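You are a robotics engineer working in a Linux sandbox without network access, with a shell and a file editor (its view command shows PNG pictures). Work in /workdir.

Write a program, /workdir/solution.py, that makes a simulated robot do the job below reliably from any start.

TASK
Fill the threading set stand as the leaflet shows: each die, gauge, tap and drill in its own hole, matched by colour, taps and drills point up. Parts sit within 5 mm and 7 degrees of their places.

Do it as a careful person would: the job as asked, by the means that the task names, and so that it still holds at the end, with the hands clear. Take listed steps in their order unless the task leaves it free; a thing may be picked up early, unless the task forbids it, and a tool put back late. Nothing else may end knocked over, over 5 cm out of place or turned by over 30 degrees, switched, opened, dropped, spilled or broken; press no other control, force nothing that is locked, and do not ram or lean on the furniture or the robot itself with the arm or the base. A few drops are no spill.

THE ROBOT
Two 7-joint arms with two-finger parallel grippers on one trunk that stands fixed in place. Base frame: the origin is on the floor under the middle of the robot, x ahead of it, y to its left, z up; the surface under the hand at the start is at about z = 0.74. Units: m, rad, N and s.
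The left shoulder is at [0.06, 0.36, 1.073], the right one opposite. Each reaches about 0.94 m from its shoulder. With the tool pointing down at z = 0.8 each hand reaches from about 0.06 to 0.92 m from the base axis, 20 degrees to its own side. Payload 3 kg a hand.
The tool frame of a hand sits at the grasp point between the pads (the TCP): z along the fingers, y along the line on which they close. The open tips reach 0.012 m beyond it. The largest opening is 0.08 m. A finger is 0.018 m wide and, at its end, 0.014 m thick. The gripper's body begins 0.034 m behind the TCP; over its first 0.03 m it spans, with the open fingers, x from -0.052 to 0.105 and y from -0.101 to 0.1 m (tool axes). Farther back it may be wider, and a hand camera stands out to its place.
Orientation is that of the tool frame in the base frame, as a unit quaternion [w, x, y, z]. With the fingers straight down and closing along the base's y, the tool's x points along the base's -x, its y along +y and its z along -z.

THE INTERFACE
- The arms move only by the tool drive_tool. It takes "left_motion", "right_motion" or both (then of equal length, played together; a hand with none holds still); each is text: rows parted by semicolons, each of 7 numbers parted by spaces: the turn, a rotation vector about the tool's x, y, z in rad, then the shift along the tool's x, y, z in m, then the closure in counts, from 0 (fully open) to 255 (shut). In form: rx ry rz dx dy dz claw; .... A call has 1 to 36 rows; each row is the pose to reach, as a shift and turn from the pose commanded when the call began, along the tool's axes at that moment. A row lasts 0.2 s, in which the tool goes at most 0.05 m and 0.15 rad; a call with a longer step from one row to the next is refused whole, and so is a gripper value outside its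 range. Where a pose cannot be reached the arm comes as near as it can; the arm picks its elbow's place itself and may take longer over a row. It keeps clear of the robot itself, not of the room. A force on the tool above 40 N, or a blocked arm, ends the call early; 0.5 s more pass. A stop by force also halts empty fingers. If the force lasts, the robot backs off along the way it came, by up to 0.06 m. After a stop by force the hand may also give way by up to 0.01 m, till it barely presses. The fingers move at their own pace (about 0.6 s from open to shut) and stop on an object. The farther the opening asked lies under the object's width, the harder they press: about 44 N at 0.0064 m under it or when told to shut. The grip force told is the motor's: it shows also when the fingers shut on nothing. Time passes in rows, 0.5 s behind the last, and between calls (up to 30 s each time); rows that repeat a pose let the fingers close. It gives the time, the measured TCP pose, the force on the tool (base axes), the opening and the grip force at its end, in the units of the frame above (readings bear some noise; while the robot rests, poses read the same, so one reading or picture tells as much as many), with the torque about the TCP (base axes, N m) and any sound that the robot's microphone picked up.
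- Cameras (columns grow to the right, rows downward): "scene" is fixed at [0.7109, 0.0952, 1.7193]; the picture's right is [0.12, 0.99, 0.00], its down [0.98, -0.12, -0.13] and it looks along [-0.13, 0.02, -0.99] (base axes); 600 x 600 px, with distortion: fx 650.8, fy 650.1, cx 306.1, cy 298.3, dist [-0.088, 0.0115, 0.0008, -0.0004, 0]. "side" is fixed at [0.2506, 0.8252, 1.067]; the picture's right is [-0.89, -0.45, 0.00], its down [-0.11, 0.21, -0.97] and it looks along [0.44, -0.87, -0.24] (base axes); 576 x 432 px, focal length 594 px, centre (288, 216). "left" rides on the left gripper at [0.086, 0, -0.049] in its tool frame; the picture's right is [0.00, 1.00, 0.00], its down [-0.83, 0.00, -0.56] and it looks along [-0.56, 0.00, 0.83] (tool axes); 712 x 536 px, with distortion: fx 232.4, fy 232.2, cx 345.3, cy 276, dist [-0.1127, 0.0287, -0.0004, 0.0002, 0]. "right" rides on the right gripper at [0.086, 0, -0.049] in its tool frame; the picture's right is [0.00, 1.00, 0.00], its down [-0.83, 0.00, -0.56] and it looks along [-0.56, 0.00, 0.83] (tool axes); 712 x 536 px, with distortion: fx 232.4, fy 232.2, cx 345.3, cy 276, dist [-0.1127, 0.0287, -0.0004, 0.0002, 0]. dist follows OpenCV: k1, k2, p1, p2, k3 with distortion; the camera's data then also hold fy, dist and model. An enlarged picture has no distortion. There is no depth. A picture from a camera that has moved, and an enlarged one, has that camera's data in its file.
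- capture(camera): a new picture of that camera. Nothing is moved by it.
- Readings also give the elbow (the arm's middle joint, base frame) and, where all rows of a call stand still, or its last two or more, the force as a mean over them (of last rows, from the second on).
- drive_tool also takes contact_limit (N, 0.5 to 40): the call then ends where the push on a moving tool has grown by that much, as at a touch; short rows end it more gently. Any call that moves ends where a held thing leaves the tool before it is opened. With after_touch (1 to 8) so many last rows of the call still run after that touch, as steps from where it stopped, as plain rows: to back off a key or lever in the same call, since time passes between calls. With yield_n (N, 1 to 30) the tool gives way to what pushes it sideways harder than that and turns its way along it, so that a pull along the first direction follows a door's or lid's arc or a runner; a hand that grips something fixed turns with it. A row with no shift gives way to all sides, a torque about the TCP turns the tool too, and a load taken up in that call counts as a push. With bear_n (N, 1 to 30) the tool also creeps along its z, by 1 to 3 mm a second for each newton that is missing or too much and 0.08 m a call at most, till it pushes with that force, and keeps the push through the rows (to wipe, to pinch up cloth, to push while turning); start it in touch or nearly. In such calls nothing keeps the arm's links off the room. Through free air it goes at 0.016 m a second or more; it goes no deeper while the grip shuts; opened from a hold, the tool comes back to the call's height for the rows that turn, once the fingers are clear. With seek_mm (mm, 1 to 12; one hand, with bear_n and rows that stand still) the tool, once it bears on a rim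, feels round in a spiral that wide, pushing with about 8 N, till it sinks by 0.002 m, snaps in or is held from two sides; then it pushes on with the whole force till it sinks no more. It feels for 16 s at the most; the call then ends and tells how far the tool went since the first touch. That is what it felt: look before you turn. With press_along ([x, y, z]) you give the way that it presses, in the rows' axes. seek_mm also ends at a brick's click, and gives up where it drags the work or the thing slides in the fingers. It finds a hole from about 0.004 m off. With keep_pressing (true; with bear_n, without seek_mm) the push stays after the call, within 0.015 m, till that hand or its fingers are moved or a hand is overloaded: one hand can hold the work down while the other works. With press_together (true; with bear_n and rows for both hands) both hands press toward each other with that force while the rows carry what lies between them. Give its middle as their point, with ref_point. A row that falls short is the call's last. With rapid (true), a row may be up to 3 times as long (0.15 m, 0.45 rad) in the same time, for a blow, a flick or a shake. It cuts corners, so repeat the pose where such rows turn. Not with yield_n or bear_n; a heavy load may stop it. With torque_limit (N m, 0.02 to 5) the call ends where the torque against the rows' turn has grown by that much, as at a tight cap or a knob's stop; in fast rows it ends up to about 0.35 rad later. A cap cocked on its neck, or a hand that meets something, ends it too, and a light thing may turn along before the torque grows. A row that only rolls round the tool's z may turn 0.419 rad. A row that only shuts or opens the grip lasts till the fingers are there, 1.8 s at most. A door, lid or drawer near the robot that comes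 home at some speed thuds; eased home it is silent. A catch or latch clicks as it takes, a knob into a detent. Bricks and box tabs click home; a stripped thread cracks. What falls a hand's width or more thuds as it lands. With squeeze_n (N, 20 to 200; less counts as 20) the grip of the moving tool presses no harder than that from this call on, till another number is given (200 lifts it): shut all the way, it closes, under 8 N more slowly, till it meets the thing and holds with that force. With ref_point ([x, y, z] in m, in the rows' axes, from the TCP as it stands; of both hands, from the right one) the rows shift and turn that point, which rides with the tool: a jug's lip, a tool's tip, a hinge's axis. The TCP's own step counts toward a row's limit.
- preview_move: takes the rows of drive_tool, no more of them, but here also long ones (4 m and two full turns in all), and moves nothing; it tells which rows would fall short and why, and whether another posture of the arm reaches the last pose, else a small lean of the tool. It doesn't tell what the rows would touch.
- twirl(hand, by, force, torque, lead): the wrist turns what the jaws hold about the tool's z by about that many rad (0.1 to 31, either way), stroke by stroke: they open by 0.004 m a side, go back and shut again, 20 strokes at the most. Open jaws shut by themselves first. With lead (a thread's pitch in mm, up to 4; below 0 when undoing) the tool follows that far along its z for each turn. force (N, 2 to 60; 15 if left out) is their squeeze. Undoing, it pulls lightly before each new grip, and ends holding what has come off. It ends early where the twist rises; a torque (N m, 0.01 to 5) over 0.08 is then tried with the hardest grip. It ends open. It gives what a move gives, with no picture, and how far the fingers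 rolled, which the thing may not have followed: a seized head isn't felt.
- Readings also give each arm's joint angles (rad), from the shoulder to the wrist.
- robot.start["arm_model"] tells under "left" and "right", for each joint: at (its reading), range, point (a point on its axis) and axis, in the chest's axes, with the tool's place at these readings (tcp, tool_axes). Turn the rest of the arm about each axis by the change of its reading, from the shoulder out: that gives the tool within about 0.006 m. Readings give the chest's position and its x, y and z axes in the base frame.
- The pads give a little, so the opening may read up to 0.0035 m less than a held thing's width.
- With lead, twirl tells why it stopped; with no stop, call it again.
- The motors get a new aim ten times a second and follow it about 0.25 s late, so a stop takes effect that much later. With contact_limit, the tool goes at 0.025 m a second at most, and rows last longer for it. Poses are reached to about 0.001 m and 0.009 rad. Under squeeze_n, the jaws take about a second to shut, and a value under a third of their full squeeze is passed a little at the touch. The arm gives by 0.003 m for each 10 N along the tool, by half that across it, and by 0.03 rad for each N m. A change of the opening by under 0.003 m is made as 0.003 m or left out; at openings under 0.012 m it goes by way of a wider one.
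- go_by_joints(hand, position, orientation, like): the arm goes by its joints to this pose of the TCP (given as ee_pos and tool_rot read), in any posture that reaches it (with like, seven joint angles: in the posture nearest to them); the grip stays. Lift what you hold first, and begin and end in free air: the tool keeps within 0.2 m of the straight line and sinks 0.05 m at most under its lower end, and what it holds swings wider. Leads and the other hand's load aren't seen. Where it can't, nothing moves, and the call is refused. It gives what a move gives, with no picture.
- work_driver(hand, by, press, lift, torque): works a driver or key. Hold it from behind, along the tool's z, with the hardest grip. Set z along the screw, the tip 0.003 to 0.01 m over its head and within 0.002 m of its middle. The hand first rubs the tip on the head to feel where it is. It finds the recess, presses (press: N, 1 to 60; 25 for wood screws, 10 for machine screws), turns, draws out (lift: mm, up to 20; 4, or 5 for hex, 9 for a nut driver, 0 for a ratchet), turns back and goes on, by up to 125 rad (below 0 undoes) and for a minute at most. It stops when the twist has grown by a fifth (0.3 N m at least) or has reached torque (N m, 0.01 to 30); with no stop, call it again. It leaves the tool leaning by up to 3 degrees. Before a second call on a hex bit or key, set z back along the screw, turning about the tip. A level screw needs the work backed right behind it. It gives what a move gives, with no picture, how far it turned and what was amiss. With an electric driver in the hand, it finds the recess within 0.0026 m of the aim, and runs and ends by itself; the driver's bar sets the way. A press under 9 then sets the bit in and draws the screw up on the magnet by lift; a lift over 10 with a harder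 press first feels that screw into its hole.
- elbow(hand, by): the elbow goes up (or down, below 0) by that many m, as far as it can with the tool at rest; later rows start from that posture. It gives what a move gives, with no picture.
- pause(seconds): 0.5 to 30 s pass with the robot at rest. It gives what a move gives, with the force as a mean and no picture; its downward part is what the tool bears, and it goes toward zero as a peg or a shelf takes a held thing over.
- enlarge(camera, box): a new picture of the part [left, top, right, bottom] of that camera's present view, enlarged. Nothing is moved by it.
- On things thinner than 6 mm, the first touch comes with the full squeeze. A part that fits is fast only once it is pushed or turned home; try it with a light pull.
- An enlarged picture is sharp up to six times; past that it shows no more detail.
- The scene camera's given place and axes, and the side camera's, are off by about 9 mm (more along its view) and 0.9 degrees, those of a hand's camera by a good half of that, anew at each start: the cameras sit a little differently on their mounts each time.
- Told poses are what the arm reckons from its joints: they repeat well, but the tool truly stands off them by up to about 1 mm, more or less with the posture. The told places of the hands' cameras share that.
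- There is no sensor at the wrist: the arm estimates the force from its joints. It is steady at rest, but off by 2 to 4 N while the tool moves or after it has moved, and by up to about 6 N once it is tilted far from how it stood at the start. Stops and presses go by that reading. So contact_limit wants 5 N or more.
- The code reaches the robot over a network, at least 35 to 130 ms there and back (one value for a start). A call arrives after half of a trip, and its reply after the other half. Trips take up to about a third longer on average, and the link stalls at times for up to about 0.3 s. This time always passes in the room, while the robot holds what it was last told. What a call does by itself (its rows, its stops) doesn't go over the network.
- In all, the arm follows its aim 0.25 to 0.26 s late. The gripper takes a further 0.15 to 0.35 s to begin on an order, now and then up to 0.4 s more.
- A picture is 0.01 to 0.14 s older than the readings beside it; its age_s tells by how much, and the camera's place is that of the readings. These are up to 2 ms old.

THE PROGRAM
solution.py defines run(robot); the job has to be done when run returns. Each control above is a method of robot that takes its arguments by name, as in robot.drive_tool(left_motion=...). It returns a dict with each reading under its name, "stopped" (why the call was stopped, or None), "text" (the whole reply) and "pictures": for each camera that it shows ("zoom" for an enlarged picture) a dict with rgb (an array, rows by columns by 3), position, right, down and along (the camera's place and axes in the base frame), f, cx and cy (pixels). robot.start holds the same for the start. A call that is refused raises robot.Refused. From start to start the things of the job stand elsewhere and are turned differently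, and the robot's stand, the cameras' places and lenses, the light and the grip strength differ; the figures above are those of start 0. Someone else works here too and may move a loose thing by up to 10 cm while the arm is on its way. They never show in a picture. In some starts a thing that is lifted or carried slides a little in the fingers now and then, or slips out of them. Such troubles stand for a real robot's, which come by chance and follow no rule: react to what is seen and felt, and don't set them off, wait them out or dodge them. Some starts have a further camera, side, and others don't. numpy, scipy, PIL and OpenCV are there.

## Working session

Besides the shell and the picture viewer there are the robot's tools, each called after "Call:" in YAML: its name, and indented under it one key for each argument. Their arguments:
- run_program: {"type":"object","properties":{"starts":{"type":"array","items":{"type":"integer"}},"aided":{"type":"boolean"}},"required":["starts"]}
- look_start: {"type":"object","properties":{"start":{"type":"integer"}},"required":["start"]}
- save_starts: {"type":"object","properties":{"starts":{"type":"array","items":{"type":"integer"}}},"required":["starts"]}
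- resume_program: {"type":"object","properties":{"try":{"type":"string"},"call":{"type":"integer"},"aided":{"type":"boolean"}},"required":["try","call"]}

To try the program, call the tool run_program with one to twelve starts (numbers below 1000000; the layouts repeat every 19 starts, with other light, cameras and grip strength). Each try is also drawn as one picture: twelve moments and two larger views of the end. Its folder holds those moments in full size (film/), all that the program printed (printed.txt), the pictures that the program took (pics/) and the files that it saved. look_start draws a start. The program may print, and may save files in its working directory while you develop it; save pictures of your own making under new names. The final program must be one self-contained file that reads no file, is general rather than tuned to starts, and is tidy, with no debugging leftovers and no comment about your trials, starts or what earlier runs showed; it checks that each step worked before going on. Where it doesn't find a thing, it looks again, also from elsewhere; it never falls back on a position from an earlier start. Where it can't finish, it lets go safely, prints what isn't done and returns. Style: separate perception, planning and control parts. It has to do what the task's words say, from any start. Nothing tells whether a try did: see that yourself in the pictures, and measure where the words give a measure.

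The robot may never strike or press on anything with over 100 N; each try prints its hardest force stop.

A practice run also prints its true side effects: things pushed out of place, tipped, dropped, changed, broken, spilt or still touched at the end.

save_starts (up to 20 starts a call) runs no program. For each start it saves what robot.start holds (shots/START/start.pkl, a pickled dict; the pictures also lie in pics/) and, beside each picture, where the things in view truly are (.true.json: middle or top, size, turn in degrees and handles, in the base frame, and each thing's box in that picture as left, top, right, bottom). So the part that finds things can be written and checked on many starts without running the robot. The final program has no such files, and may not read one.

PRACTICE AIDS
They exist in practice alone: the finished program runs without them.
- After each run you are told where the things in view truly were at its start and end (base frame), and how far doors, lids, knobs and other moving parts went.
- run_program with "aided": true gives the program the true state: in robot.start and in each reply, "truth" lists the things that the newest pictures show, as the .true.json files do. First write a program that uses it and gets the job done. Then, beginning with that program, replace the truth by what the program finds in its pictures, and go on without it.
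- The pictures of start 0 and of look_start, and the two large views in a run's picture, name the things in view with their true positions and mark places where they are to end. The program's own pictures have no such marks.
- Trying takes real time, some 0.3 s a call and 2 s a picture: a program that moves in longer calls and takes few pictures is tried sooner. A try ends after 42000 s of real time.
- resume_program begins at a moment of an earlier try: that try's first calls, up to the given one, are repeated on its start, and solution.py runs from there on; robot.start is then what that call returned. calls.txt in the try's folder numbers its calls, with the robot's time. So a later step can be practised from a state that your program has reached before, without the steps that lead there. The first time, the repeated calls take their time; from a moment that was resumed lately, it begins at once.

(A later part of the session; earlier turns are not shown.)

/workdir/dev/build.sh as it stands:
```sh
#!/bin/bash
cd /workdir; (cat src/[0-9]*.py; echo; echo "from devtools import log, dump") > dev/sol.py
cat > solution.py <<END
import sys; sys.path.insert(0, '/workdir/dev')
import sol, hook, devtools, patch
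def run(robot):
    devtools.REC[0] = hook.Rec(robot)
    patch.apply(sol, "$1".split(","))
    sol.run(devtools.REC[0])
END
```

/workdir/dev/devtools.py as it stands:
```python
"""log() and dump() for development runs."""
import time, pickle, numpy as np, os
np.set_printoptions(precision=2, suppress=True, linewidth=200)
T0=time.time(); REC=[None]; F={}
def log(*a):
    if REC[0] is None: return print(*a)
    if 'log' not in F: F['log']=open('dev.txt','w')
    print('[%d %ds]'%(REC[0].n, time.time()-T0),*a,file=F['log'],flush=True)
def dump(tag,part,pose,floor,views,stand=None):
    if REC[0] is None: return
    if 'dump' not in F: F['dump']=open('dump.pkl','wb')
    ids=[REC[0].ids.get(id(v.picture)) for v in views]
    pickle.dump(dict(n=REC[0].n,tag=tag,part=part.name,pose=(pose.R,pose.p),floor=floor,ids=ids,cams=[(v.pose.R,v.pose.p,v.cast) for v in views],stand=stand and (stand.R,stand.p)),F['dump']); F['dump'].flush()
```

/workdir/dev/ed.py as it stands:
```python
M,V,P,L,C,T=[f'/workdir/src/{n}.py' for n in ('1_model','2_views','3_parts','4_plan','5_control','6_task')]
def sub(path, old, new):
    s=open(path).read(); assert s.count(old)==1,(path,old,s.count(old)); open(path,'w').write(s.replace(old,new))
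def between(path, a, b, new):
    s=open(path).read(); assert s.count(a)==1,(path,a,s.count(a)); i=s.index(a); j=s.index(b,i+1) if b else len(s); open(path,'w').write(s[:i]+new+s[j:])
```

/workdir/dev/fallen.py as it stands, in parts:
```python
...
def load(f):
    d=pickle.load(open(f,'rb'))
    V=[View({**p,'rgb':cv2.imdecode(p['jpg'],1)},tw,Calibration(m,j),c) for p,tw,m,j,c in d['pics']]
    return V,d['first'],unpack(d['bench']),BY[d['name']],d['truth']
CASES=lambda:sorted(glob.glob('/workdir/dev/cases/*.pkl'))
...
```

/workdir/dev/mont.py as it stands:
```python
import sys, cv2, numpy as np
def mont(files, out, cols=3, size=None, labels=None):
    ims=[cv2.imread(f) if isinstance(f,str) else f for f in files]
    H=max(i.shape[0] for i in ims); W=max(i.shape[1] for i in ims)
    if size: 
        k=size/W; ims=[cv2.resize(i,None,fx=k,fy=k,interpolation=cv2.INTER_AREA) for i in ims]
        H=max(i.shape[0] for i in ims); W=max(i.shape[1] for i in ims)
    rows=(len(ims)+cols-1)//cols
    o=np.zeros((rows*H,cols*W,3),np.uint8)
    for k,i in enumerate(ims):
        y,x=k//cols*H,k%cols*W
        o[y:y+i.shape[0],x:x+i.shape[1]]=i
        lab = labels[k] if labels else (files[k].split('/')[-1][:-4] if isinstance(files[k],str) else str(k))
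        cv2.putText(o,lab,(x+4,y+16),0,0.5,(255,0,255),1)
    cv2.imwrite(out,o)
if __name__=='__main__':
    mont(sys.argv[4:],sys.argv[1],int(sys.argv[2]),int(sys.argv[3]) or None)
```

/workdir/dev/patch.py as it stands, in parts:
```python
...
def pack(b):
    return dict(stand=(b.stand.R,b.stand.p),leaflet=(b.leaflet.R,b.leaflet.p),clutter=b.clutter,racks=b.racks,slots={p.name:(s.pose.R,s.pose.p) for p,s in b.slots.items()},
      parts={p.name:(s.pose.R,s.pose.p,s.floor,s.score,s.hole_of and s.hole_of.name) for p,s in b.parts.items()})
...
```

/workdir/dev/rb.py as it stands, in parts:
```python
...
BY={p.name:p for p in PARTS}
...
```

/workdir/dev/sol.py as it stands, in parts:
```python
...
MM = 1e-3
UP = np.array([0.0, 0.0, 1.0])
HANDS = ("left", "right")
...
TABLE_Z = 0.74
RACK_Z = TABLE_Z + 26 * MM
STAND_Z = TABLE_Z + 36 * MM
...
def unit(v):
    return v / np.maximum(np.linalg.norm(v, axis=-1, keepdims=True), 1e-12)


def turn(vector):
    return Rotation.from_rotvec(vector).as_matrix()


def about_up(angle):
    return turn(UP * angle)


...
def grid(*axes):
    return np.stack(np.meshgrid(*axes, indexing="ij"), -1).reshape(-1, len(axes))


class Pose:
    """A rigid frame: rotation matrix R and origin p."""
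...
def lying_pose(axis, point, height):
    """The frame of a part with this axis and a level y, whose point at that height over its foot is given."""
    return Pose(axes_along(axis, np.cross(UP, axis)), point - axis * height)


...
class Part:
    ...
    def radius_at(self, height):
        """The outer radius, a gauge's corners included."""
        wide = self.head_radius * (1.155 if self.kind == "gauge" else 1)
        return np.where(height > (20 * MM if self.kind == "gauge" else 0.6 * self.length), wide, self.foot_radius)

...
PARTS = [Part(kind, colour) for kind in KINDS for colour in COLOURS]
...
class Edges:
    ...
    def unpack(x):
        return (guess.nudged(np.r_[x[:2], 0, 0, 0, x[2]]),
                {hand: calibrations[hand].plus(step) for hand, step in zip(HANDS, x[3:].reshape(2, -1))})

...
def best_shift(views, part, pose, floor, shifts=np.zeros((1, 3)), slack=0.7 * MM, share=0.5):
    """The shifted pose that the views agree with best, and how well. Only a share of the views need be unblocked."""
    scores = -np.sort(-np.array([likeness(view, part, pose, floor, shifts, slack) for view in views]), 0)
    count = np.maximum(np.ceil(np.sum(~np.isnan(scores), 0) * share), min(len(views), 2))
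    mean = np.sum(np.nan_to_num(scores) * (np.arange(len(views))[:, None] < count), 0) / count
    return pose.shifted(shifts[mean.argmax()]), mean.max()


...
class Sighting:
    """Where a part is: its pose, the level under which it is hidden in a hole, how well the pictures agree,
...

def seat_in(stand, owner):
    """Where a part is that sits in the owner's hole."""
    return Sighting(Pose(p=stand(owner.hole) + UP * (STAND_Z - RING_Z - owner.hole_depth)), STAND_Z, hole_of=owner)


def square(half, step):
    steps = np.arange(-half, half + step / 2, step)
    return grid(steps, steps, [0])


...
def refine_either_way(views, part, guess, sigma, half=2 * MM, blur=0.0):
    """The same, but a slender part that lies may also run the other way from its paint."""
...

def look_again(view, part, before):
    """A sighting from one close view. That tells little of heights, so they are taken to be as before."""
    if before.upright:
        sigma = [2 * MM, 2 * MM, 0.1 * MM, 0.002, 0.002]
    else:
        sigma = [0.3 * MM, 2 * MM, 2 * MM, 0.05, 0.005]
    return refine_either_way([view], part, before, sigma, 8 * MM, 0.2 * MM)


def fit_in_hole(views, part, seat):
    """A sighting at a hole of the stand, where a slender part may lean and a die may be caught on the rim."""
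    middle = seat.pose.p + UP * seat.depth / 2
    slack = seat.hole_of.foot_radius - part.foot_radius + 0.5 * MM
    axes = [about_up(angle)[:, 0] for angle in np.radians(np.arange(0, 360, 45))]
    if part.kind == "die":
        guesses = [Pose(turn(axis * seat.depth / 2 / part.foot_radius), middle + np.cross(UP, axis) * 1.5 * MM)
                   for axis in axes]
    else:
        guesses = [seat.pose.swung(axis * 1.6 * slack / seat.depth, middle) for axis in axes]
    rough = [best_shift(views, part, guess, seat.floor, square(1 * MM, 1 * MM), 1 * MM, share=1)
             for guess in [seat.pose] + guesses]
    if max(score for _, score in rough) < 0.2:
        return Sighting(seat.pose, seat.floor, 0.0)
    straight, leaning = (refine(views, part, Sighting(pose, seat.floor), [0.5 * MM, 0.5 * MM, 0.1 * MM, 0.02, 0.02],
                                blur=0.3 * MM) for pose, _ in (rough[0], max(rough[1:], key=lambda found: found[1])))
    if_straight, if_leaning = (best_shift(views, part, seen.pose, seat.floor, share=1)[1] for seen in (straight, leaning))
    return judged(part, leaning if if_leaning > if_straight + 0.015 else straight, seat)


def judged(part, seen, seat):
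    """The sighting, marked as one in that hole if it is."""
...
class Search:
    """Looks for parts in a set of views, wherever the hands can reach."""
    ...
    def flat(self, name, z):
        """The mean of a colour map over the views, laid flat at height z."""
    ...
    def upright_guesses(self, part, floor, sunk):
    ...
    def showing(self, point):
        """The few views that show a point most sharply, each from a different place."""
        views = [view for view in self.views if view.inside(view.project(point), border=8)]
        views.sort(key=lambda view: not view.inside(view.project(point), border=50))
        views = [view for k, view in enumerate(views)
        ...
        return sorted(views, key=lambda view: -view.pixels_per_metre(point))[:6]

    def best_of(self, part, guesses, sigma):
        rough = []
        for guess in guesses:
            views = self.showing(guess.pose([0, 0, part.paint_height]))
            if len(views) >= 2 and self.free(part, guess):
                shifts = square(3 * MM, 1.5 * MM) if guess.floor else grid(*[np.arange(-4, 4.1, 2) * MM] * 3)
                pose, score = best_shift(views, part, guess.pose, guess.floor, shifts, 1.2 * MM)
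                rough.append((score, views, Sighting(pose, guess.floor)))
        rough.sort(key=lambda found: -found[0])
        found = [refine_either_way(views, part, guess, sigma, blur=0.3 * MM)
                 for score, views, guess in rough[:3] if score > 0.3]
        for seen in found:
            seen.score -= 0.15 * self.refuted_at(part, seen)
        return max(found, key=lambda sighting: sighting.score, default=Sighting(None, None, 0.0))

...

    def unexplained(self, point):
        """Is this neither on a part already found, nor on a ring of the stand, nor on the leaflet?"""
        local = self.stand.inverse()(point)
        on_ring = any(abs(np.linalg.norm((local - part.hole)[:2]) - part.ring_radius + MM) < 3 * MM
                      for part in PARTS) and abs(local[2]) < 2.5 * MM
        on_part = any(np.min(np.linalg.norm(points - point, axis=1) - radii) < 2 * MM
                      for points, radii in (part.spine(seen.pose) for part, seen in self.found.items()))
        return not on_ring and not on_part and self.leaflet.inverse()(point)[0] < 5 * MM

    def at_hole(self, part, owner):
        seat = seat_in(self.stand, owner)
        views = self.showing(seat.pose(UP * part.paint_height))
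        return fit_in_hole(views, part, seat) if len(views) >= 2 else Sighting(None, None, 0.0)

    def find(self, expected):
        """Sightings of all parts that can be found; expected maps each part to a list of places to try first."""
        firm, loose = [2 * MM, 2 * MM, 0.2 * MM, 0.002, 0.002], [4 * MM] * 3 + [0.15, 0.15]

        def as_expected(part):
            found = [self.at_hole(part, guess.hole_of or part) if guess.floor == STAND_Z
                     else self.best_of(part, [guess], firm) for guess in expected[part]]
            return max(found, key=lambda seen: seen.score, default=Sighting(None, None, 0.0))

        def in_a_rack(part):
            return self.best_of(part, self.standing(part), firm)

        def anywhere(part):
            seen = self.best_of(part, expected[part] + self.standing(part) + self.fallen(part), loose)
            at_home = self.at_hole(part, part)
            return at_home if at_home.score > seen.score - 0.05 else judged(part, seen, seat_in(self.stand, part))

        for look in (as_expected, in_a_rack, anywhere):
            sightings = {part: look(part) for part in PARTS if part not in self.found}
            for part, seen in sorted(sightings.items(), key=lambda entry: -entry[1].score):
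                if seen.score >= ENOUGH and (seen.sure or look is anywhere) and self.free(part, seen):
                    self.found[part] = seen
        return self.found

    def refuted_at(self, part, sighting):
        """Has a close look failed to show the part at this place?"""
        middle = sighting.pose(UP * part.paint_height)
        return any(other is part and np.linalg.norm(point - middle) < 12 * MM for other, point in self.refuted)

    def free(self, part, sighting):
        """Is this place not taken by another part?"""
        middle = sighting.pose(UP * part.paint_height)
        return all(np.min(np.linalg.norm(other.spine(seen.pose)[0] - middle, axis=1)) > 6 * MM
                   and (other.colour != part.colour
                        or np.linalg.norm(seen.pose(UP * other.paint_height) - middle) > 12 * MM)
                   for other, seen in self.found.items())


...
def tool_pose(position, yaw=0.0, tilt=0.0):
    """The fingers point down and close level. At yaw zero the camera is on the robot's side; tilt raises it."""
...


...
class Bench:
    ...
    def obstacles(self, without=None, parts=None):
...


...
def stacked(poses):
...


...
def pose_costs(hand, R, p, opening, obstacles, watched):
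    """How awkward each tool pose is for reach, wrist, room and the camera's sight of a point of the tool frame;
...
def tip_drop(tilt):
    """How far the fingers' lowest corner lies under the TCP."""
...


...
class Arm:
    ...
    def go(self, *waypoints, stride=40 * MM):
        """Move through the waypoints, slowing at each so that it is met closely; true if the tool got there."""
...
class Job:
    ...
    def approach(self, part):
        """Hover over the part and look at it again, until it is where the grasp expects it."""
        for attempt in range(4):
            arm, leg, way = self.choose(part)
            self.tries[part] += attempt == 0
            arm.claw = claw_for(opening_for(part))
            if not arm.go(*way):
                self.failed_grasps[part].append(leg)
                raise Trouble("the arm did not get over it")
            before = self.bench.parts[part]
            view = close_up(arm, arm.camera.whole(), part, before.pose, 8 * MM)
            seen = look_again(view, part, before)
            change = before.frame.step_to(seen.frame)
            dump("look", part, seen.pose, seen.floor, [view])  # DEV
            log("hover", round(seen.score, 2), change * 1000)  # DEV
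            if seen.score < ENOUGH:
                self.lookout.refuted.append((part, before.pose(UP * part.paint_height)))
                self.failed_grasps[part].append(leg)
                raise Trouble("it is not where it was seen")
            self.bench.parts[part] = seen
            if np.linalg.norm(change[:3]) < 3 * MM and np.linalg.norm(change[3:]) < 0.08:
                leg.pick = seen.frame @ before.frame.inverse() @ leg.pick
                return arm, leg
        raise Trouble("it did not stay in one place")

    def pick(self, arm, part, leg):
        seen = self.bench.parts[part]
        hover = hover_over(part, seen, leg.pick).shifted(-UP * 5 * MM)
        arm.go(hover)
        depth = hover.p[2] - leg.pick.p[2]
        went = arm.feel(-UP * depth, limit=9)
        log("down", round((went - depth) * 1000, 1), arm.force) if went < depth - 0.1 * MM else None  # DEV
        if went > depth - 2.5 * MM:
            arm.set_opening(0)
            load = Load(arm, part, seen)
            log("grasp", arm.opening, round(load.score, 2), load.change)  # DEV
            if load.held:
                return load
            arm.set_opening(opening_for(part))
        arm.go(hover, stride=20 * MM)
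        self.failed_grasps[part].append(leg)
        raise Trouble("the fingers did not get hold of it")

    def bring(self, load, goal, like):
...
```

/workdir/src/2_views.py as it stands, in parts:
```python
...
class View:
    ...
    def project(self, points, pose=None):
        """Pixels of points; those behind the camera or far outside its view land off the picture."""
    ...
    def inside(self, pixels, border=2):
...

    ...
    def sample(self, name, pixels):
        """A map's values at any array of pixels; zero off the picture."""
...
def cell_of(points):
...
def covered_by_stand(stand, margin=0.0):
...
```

View /workdir/v/a.png

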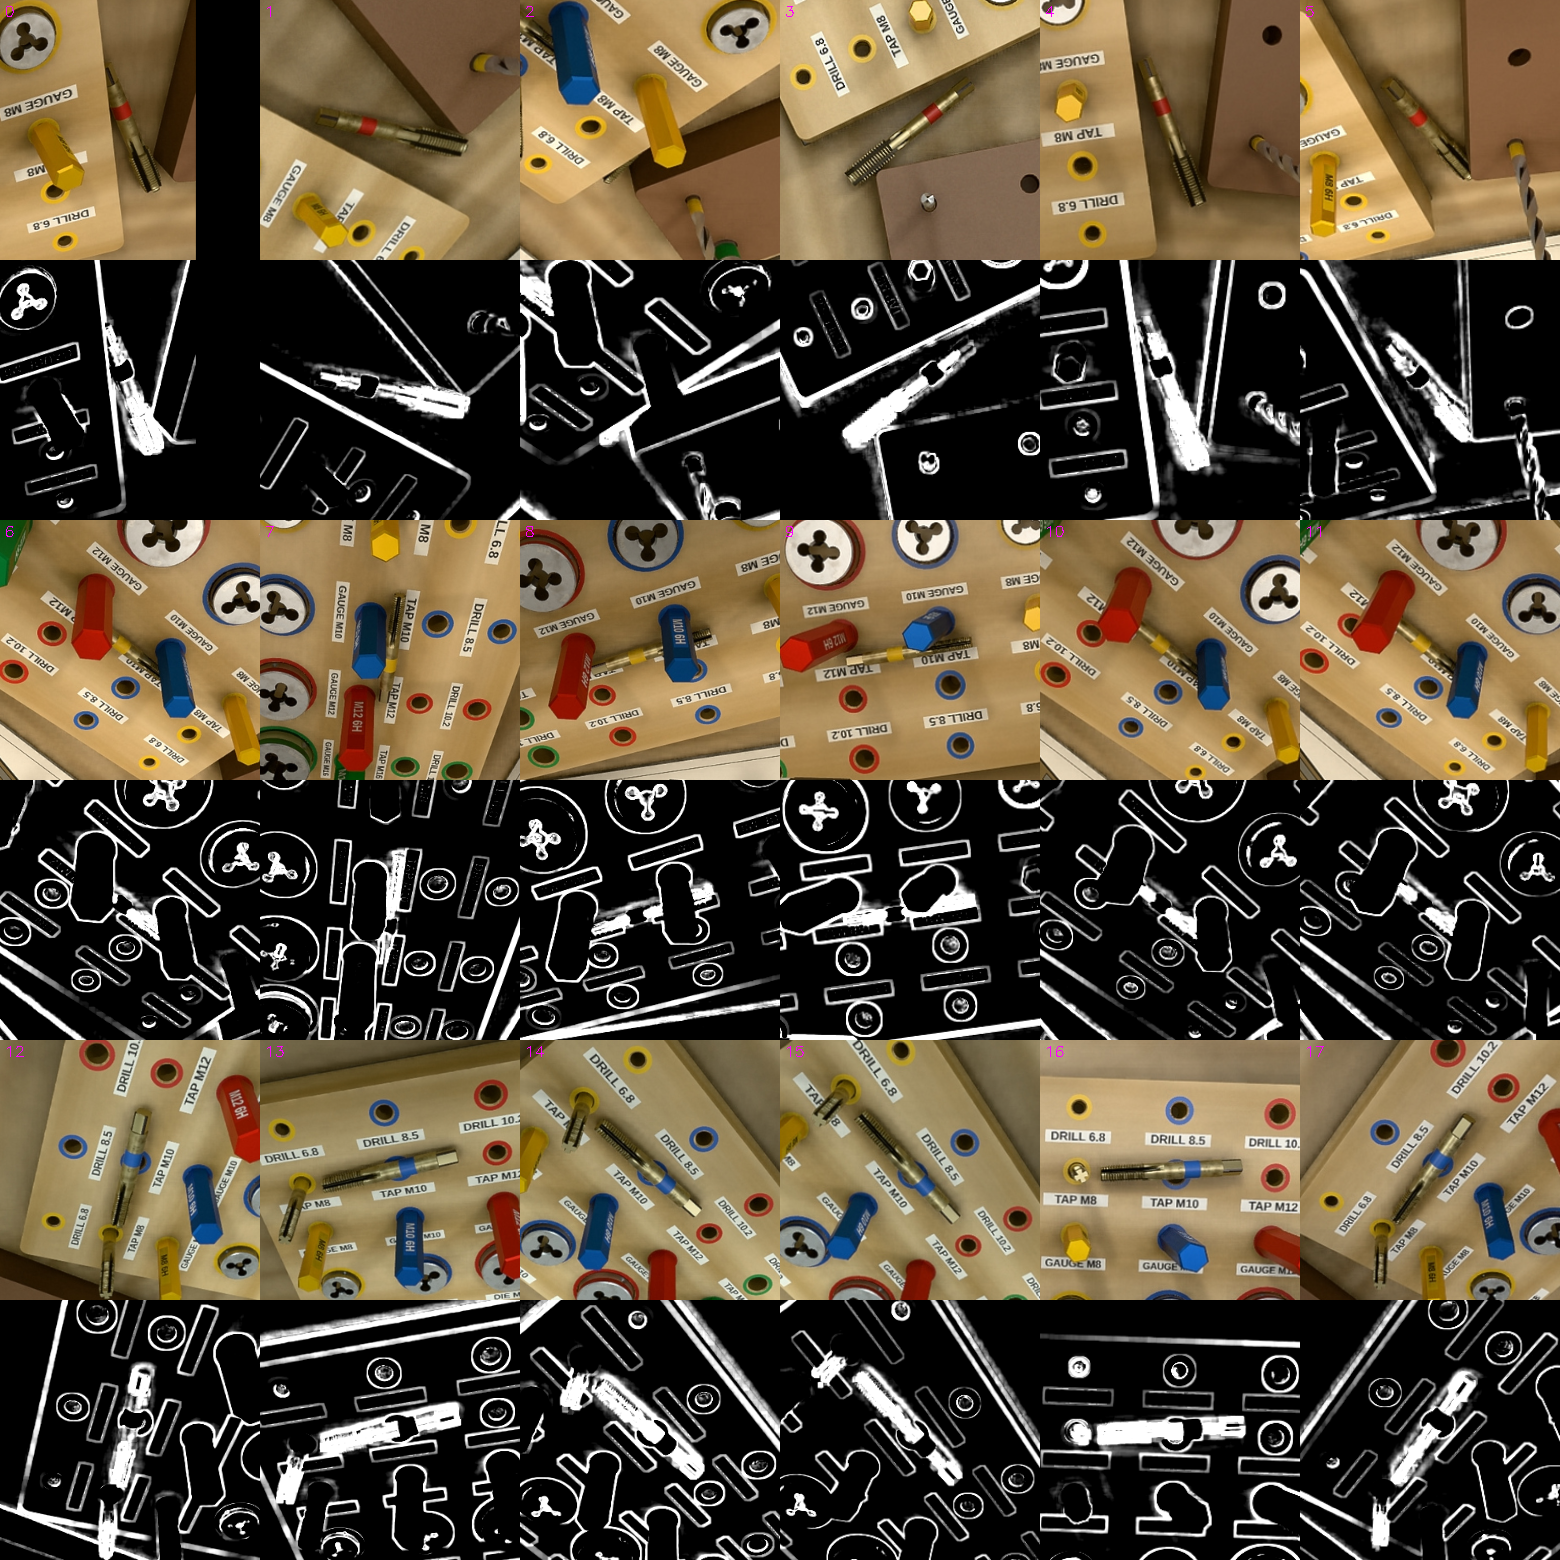

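```bash
cd /workdir/dev && cat > e10.py <<'E'
from ed import *
between(P,'def look_again(','def fit_in_hole(','''def resting(guess):
    """The spread of a guess whose height and lean are known."""
    return [2 * MM, 2 * MM, 0.15 * MM, 0.002, 0.002] if guess.upright else [0.4 * MM, 2 * MM, 2 * MM, 0.05, 0.01]


def look_again(view, part, before):
    """A sighting from one close view. That tells little of heights, so they are taken to be as before."""
    return refine_either_way([view], part, before, resting(before), 8 * MM, 0.2 * MM)


''')
between(P,'    def best_of(self','    def unexplained(','''    def best_of(self, part, guesses, loose=False):
        """The best sighting near one of the guesses; only if loose may its height and lean differ from the guess."""
        shifts, rough = grid(*[np.arange(-4, 4.1, 2) * MM] * 3) if loose else square(3 * MM, 1.5 * MM), []
        for guess in guesses:
            views = self.showing(guess.pose([0, 0, part.paint_height]))
            if len(views) >= 2 and self.free(part, guess):
                pose, score = best_shift(views, part, guess.pose, guess.floor, shifts, 1.2 * MM)
                rough.append((score, views, Sighting(pose, guess.floor)))
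        rough.sort(key=lambda found: -found[0])
        found = [refine_either_way(views, part, guess, [4 * MM] * 3 + [0.15] * 2 if loose else resting(guess),
                                   blur=0.3 * MM) for score, views, guess in rough[:3] if score > 0.3]
        for seen in found:
            seen.score -= 0.08 * self.refutations(part, seen) + 0.02 * loose
        return max(found, key=lambda sighting: sighting.score, default=NOT_SEEN)

    def standing(self, part):
        """Guesses for a part in a rack or, if it is a stout one, on the table."""
        supports = [(RACK_Z, part.rack_depth)] + [(TABLE_Z, 0)] * (part.kind in ("die", "gauge"))
        return [guess for floor, sunk in supports for guess in self.upright_guesses(part, floor, sunk)]

    def perched(self, part, levels):
        return [Sighting(guess.pose, 0.0) for floor in levels for guess in self.upright_guesses(part, floor, 0)]

    def paint_spots(self, part):
        """Points in the room that have the part's colour and belong to nothing known."""
        levels = TABLE_Z + np.arange(4, 64, 4) * MM
        paint = np.array([cv2.GaussianBlur(self.flat(part.colour, z), (0, 0), 1.5) for z in levels])
        spots = []
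        for x, y in self.spots(cv2.morphologyEx(paint.max(0), cv2.MORPH_TOPHAT, np.ones((21, 21))), 0.35, 40):
            column = paint[:, np.abs(self.xs - x).argmin(), np.abs(self.ys - y).argmin()]
            spots.append(np.array([x, y, levels[column > 0.95 * column.max()].mean()]))
        return [spot for spot in spots if self.unexplained(spot)][:8]

    def fallen(self, part):
        """Guesses for a part that has come to rest squarely on something, and for one that leans."""
        spots, supports = self.paint_spots(part), (TABLE_Z, RACK_Z, STAND_Z)
        squarely = self.perched(part, supports)
        if part.kind == "die":
            on_edge = [Sighting(lying_pose(about_up(angle)[:, 0], spot, part.paint_height), 0.0)
                       for spot in spots[:3] for angle in np.radians(np.arange(0, 180, 15))]
            return squarely, squarely + on_edge + self.perched(part, (TABLE_Z + 14 * MM, STAND_Z + 6 * MM))
        height = part.head_radius if part.kind == "gauge" else part.foot_radius
        for spot, support in itertools.product(spots, supports):
            if abs(support + height - spot[2]) < 9 * MM:
                squarely += self.directions(part, np.r_[spot[:2], support + height], 1.5, [0])
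        return squarely, [guess for spot in spots for guess in self.directions(part, spot, 3, np.arange(-45, 80, 5))]

    def directions(self, part, spot, step, pitches):
        """The best ways that a slender part can run through a spot of its paint; the angles are in degrees."""
        yaw, pitch = np.radians(grid(np.arange(0, 360, step), pitches)).T
        axes = np.c_[np.cos(yaw) * np.cos(pitch), np.sin(yaw) * np.cos(pitch), np.sin(pitch)]
        views = self.showing(spot)[:5]
        heights = np.linspace(2 * MM, part.length - 2 * MM, 16)
        painted = heights > 21 * MM if part.kind == "gauge" else np.abs(heights - part.paint_height) < 5 * MM
        found = []
        for at in part.paint_height + np.arange(-20, 21, 5) * MM if part.kind == "gauge" else [part.paint_height]:
            points = spot + axes[:, None] * (heights - at)[:, None]
            points = points[possible := points[..., 2].min(1) > TABLE_Z - 2 * MM]
            score = np.zeros(len(points))
            for view in views:
                side = unit(np.cross(axes[possible][:, None], points - view.pose.p)) * (part.head_radius + 3 * MM)
                for name, which in ((part.mark, painted), (part.body, ~painted)):
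                    on, left, right = (np.minimum(view.sample(name, view.project((points + k * side)[:, which])), 1)
                                       for k in (0, -1, 1))
                    score += (on - 0.35 * (left + right)).sum(1)
            for _ in range(2 * bool(len(points))):
                axis = axes[possible][score.argmax()]
                found.append((score.max(), axis, at))
                score[axes[possible] @ axis > 0.9] = -np.inf
        found.sort(key=lambda entry: -entry[0])
        return [Sighting(lying_pose(axis, spot, at), 0.0) for _, axis, at in found[:3]]

''')
sub(P,'''def seat_in(''','''NOT_SEEN = Sighting(Pose(), 0.0, 0.0)


def seat_in(''')
sub(P,'if len(views) >= 2 else Sighting(None, None, 0.0)','if len(views) >= 2 else NOT_SEEN')
between(P,'        firm, loose = ','        for look in (as_expected','''        def best(sightings):
            return max(sightings, key=lambda seen: seen.score, default=NOT_SEEN)

        def as_expected(part):
            return best(self.at_hole(part, guess.hole_of or part) if guess.floor == STAND_Z
                        else self.best_of(part, [guess]) for guess in expected[part])

        def in_a_rack(part):
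            return self.best_of(part, self.standing(part))

        def anywhere(part):
            squarely, leaning = self.fallen(part)
            seen = best([self.best_of(part, self.standing(part) + squarely),
                         self.best_of(part, expected[part] + leaning, loose=True)])
            at_home = self.at_hole(part, part)
            return at_home if at_home.score > seen.score - 0.05 else judged(part, seen, seat_in(self.stand, part))

''')
between(P,'    def refuted_at(','    def free(','''    def refutations(self, part, sighting):
        """How often a close look or a grasp has failed to find the part at this place."""
        middle = sighting.pose(UP * part.paint_height)
        return sum(other is part and np.linalg.norm(point - middle) < 12 * MM for other, point in self.refuted)

''')
sub(T,'''                self.lookout.refuted.append((part, before.pose(UP * part.paint_height)))
''','''                self.lookout.refuted += [(part, before.pose(UP * part.paint_height))] * 2
''')
sub(T,'''        arm.go(hover, stride=20 * MM)
        self.failed_grasps[part].append(leg)
''','''        arm.go(hover, stride=20 * MM)
        self.lookout.refuted.append((part, seen.pose(UP * part.paint_height)))
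        self.failed_grasps[part].append(leg)
''')
E
python e10.py && cd .. && bash dev/build.sh drop && cd dev && cat > t46.py <<'E'
from fallen import *
import time
for f in CASES():
    if sys.argv[1:] and not any(a in f for a in sys.argv[1:]): continue
    V,first,b,part,t=load(f); row=[]; t0=time.time()
    for views in (V[:first],V) if len(V)>first else (V,):
        s=Search(views,b.stand,b.leaflet,{p:q for p,q in b.parts.items() if p is not part}).find({p:[] for p in PARTS}).get(part)
        row.append('none' if not s else '%.2f%s %s yaw %.0f tilt %.0f'%(s.score,'!'*s.sure,np.round((s.pose(UP*part.length/2)-t['centre'])*1000,1),np.degrees(np.arctan2(*s.pose.axis[1::-1])),np.degrees(s.pose.lean)))
    print(f[25:-4].ljust(12),part.name.ljust(13),' | '.join(row),'|',t['yaw'],t.get('tilt'),'%ds'%(time.time()-t0),flush=True)
    if s: b.parts[part]=s; pickle.dump(pack(b),open(f.replace('cases/','cases_b/'),'wb'))
E
mkdir -p cases_b; python t46.py
```

```text
Traceback (most recent call last):
  File "/workdir/dev/t46.py", line 8, in <module>
    row.append('none' if not s else '%.2f%s %s yaw %.0f tilt %.0f'%(s.score,'!'*s.sure,np.round((s.pose(UP*part.length/2)-t['centre'])*1000,1),np.degrees(np.arctan2(*s.pose.axis[1::-1])),np.degrees(s.pose.lean)))
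                                                                            ~~~^~~~~~~
TypeError: can't multiply sequence by non-int of type 'numpy.bool'
```

```bash
cd /workdir/dev && sed -i "s/'!'\*s.sure/'!'*int(s.sure)/" t46.py && python t46.py
```

```text
art1_1071    yellow tap    0.88! [0.1 1.2 0.3] yaw 109 tilt 91 | 19.0 90 3s
art1_1457    red drill     0.51 [ 509.1 -108.4  837.3] yaw 130 tilt 0 | 0.51 [ 508.9 -108.2  837.1] yaw 166 tilt 0 | -160.0 90 7s
art1_422     green gauge   0.87! [0.4 0.6 0.3] yaw -90 tilt 101 | 160.0 100 5s
art1_4553    yellow drill  0.71 [0.9 0.2 0.9] yaw -110 tilt 90 | 0.73 [1.2 0.2 0.7] yaw -109 tilt 90 | 160.0 90 7s
art1_702     blue gauge    0.73! [0.5 0.1 0.4] yaw 48 tilt 0 | 0.72! [0.7 0.2 0.2] yaw 77 tilt 0 | -33.0 0 7s
art1_886     yellow tap    0.88! [ 0.5 -0.7 -0.3] yaw 104 tilt 90 | 15.0 90 3s
art1_974     yellow tap    0.88! [ 0.4 -0.5 -0.1] yaw 105 tilt 90 | 0.89! [ 0.4 -0.4 -0.3] yaw 105 tilt 90 | 15.0 90 6s
art2_1111    red drill     0.86! [ 1.  -0.  -0.1] yaw 99 tilt 91 | 0.85! [1.5 0.1 0.5] yaw 98 tilt 90 | 10.0 90 6s
art2_596     yellow tap    0.84! [ 0.4 -0.4  0.1] yaw 100 tilt 89 | 0.78! [ 0.5 -0.4 -0.4] yaw 100 tilt 90 | -170.0 90 7s
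art2_726     red tap       0.91! [ 0.  -0.1 -0.4] yaw 22 tilt 91 | 0.91! [ 0.2 -0.1 -0.6] yaw 22 tilt 90 | -67.0 89 5s
art2_827     green tap     0.63! [ 0.6 -0.5  0.2] yaw -102 tilt 0 | 0.63! [ 0.6 -0.5  0.2] yaw -102 tilt 0 | -77.0 0 5s
art4_1076    red drill     0.90! [-0.3  0.8  0.7] yaw 115 tilt 90 | 25.0 90 3s
art4_649     blue gauge    0.81! [0.1 0.2 0.7] yaw 34 tilt 90 | 124.0 90 4s
art4_742     green tap     0.86! [-0.9  1.2  0. ] yaw 151 tilt 90 | 62.0 89 2s
art4_947     red tap       0.91! [ 0.9 -0.1 -0.4] yaw -163 tilt 90 | 0.92! [ 1.  -0.1 -0.7] yaw -162 tilt 90 | 108.0 89 7s
art6_1008    blue tap      0.87! [-0.4 -0.5  0. ] yaw -87 tilt 91 | 0.88! [-0.4 -0.5  0.5] yaw -87 tilt 91 | 3.0 90 5s
art6_1260    blue drill    0.86! [ 0.6 -0.3 -0.4] yaw 67 tilt 108 | 6.0 106 3s
art6_842     yellow tap    0.91! [ 0.2 -0.7 -0.5] yaw -62 tilt 90 | -152.0 90 3s
```

```bash
cd /workdir/dev && cat > t47.py <<'E'
from fallen import *
import sol,time
def known_map(b,part,margin):
    d=sol.disc
    sol.disc=lambda r:d(margin if r==4*MM else r)
    o=b.obstacles(part); sol.disc=d; return o
def cands(part,seen,shares,yaws,tilts,rolls,extra):
    heading=np.arctan2(seen.pose.axis[1],seen.pose.axis[0]); out={}
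    for s,flip,dy,t,ro in itertools.product(shares,(0,np.pi),yaws,tilts,rolls):
        h=s*part.length; r=float(part.radius_at(h)); on=seen.pose(UP*h); rr=r*(0.866 if part.kind=='gauge' else 1)
        w=max(float(part.radius_at(h+k*12*MM)) for k in (-1,1))
        op=2*w/np.cos(dy)+18*MM*abs(np.tan(dy))+extra
        rise=max(tip_drop(t)-rr+1.3*MM,0)+abs(np.sin(ro))*(op/2+14*MM)
        p=tool_pose(on+UP*rise,heading+flip+dy,t)@Pose(turn([ro,0,0]))
        out.setdefault(round(op,4),[]).append(p)
    return out
def count(part,seen,o,C):
    n=0
    for op,P in C.items():
        for hand in HANDS: n+=np.isfinite(pose_costs(hand,*stacked(P),op,o,np.zeros(3))).sum()
    return n
R=np.radians
if __name__=='__main__':
  for c in ['1_4553','2_1111','2_596','2_726','4_1076','4_649','4_947','6_1008','6_1260']:
    b=unpack(pickle.load(open(f'cases_b/022_start{c}.pkl','rb'))); part=BY[pickle.load(open(f'cases/022_start{c}.pkl','rb'))['name']]; seen=b.parts[part]
    S=np.arange(0.08,0.95,0.04); row=[]
    for margin,extra in ((4*MM,11*MM),(2*MM,5*MM),(0,5*MM)):
        o=known_map(b,part,margin)
        row.append([count(part,seen,o,cands(part,seen,S,*a,extra)) for a in (([0],[0],[0]),([0],R([-30,-15,0,15,30]),[0]),(R([-30,-15,0,15,30]),[0],[0]),(R([-30,-15,0,15,30]),R([-30,-15,0,15,30]),[0]))])
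    print(c.ljust(8),part.name.ljust(13),*[np.array(r) for r in row],flush=True)
E
python t47.py
```

```text
1_4553   yellow drill  [0 0 0 0] [0 5 0 8] [ 0 10  0 17]
2_1111   red drill     [0 0 0 0] [0 0 0 1] [1 2 1 5]
2_596    yellow tap    [0 0 0 0] [ 2  2 13 13] [ 4  5 32 34]
2_726    red tap       [0 0 0 0] [0 0 0 0] [0 0 0 0]
4_1076   red drill     [ 3 27 15 92] [  6  42  26 154] [ 12  65  46 212]
4_649    blue gauge    [0 0 0 0] [0 0 0 0] [0 0 0 0]
4_947    red tap       [0 0 0 0] [0 0 0 0] [0 0 0 0]
6_1008   blue tap      [ 6  8  8 12] [ 8 18 26 55] [14 26 39 97]
6_1260   blue drill    [ 0  0 23 64] [ 0  0 28 76] [ 0  2 32 90]
```

```bash
cd /workdir/dev && cat > t48.py <<'E'
from fallen import *
ims=[]
for c in ['2_726','4_649','4_947']:
    V,first,b,part,t=load(f'cases/022_start{c}.pkl'); b=unpack(pickle.load(open(f'cases_b/022_start{c}.pkl','rb'))); s=b.parts[part]; mid=s.pose(UP*part.length/2)
    st=.5*MM; ax=np.arange(-.15,.15,st); G=grid(ax,ax,[0]).reshape(len(ax),len(ax),3)+[mid[0],mid[1],RACK_Z]
    Vs=[v for v in V if v.inside(v.project(G[::100,::100].reshape(-1,3))).mean()>.55]; v=min(Vs,key=lambda v:np.hypot(*(v.pose.p-mid)[:2])/(v.pose.p[2]-.74))
    im=cv2.remap(v.rgb[:,:,::-1],v.project(G).astype(np.float32),None,cv2.INTER_LINEAR).copy()
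    m=b.racks[cell_of(G)].astype(np.uint8); im[cv2.morphologyEx(m,cv2.MORPH_GRADIENT,np.ones((2,2)))>0]=(255,0,255)
    m=covered_by_stand(b.stand)[cell_of(G)].astype(np.uint8); im[cv2.morphologyEx(m,cv2.MORPH_GRADIENT,np.ones((2,2)))>0]=(255,255,0)
    ims.append(im)
mont(ims,'/workdir/v/a.png',3)
E
python t48.py
```

```text
(no output)
```

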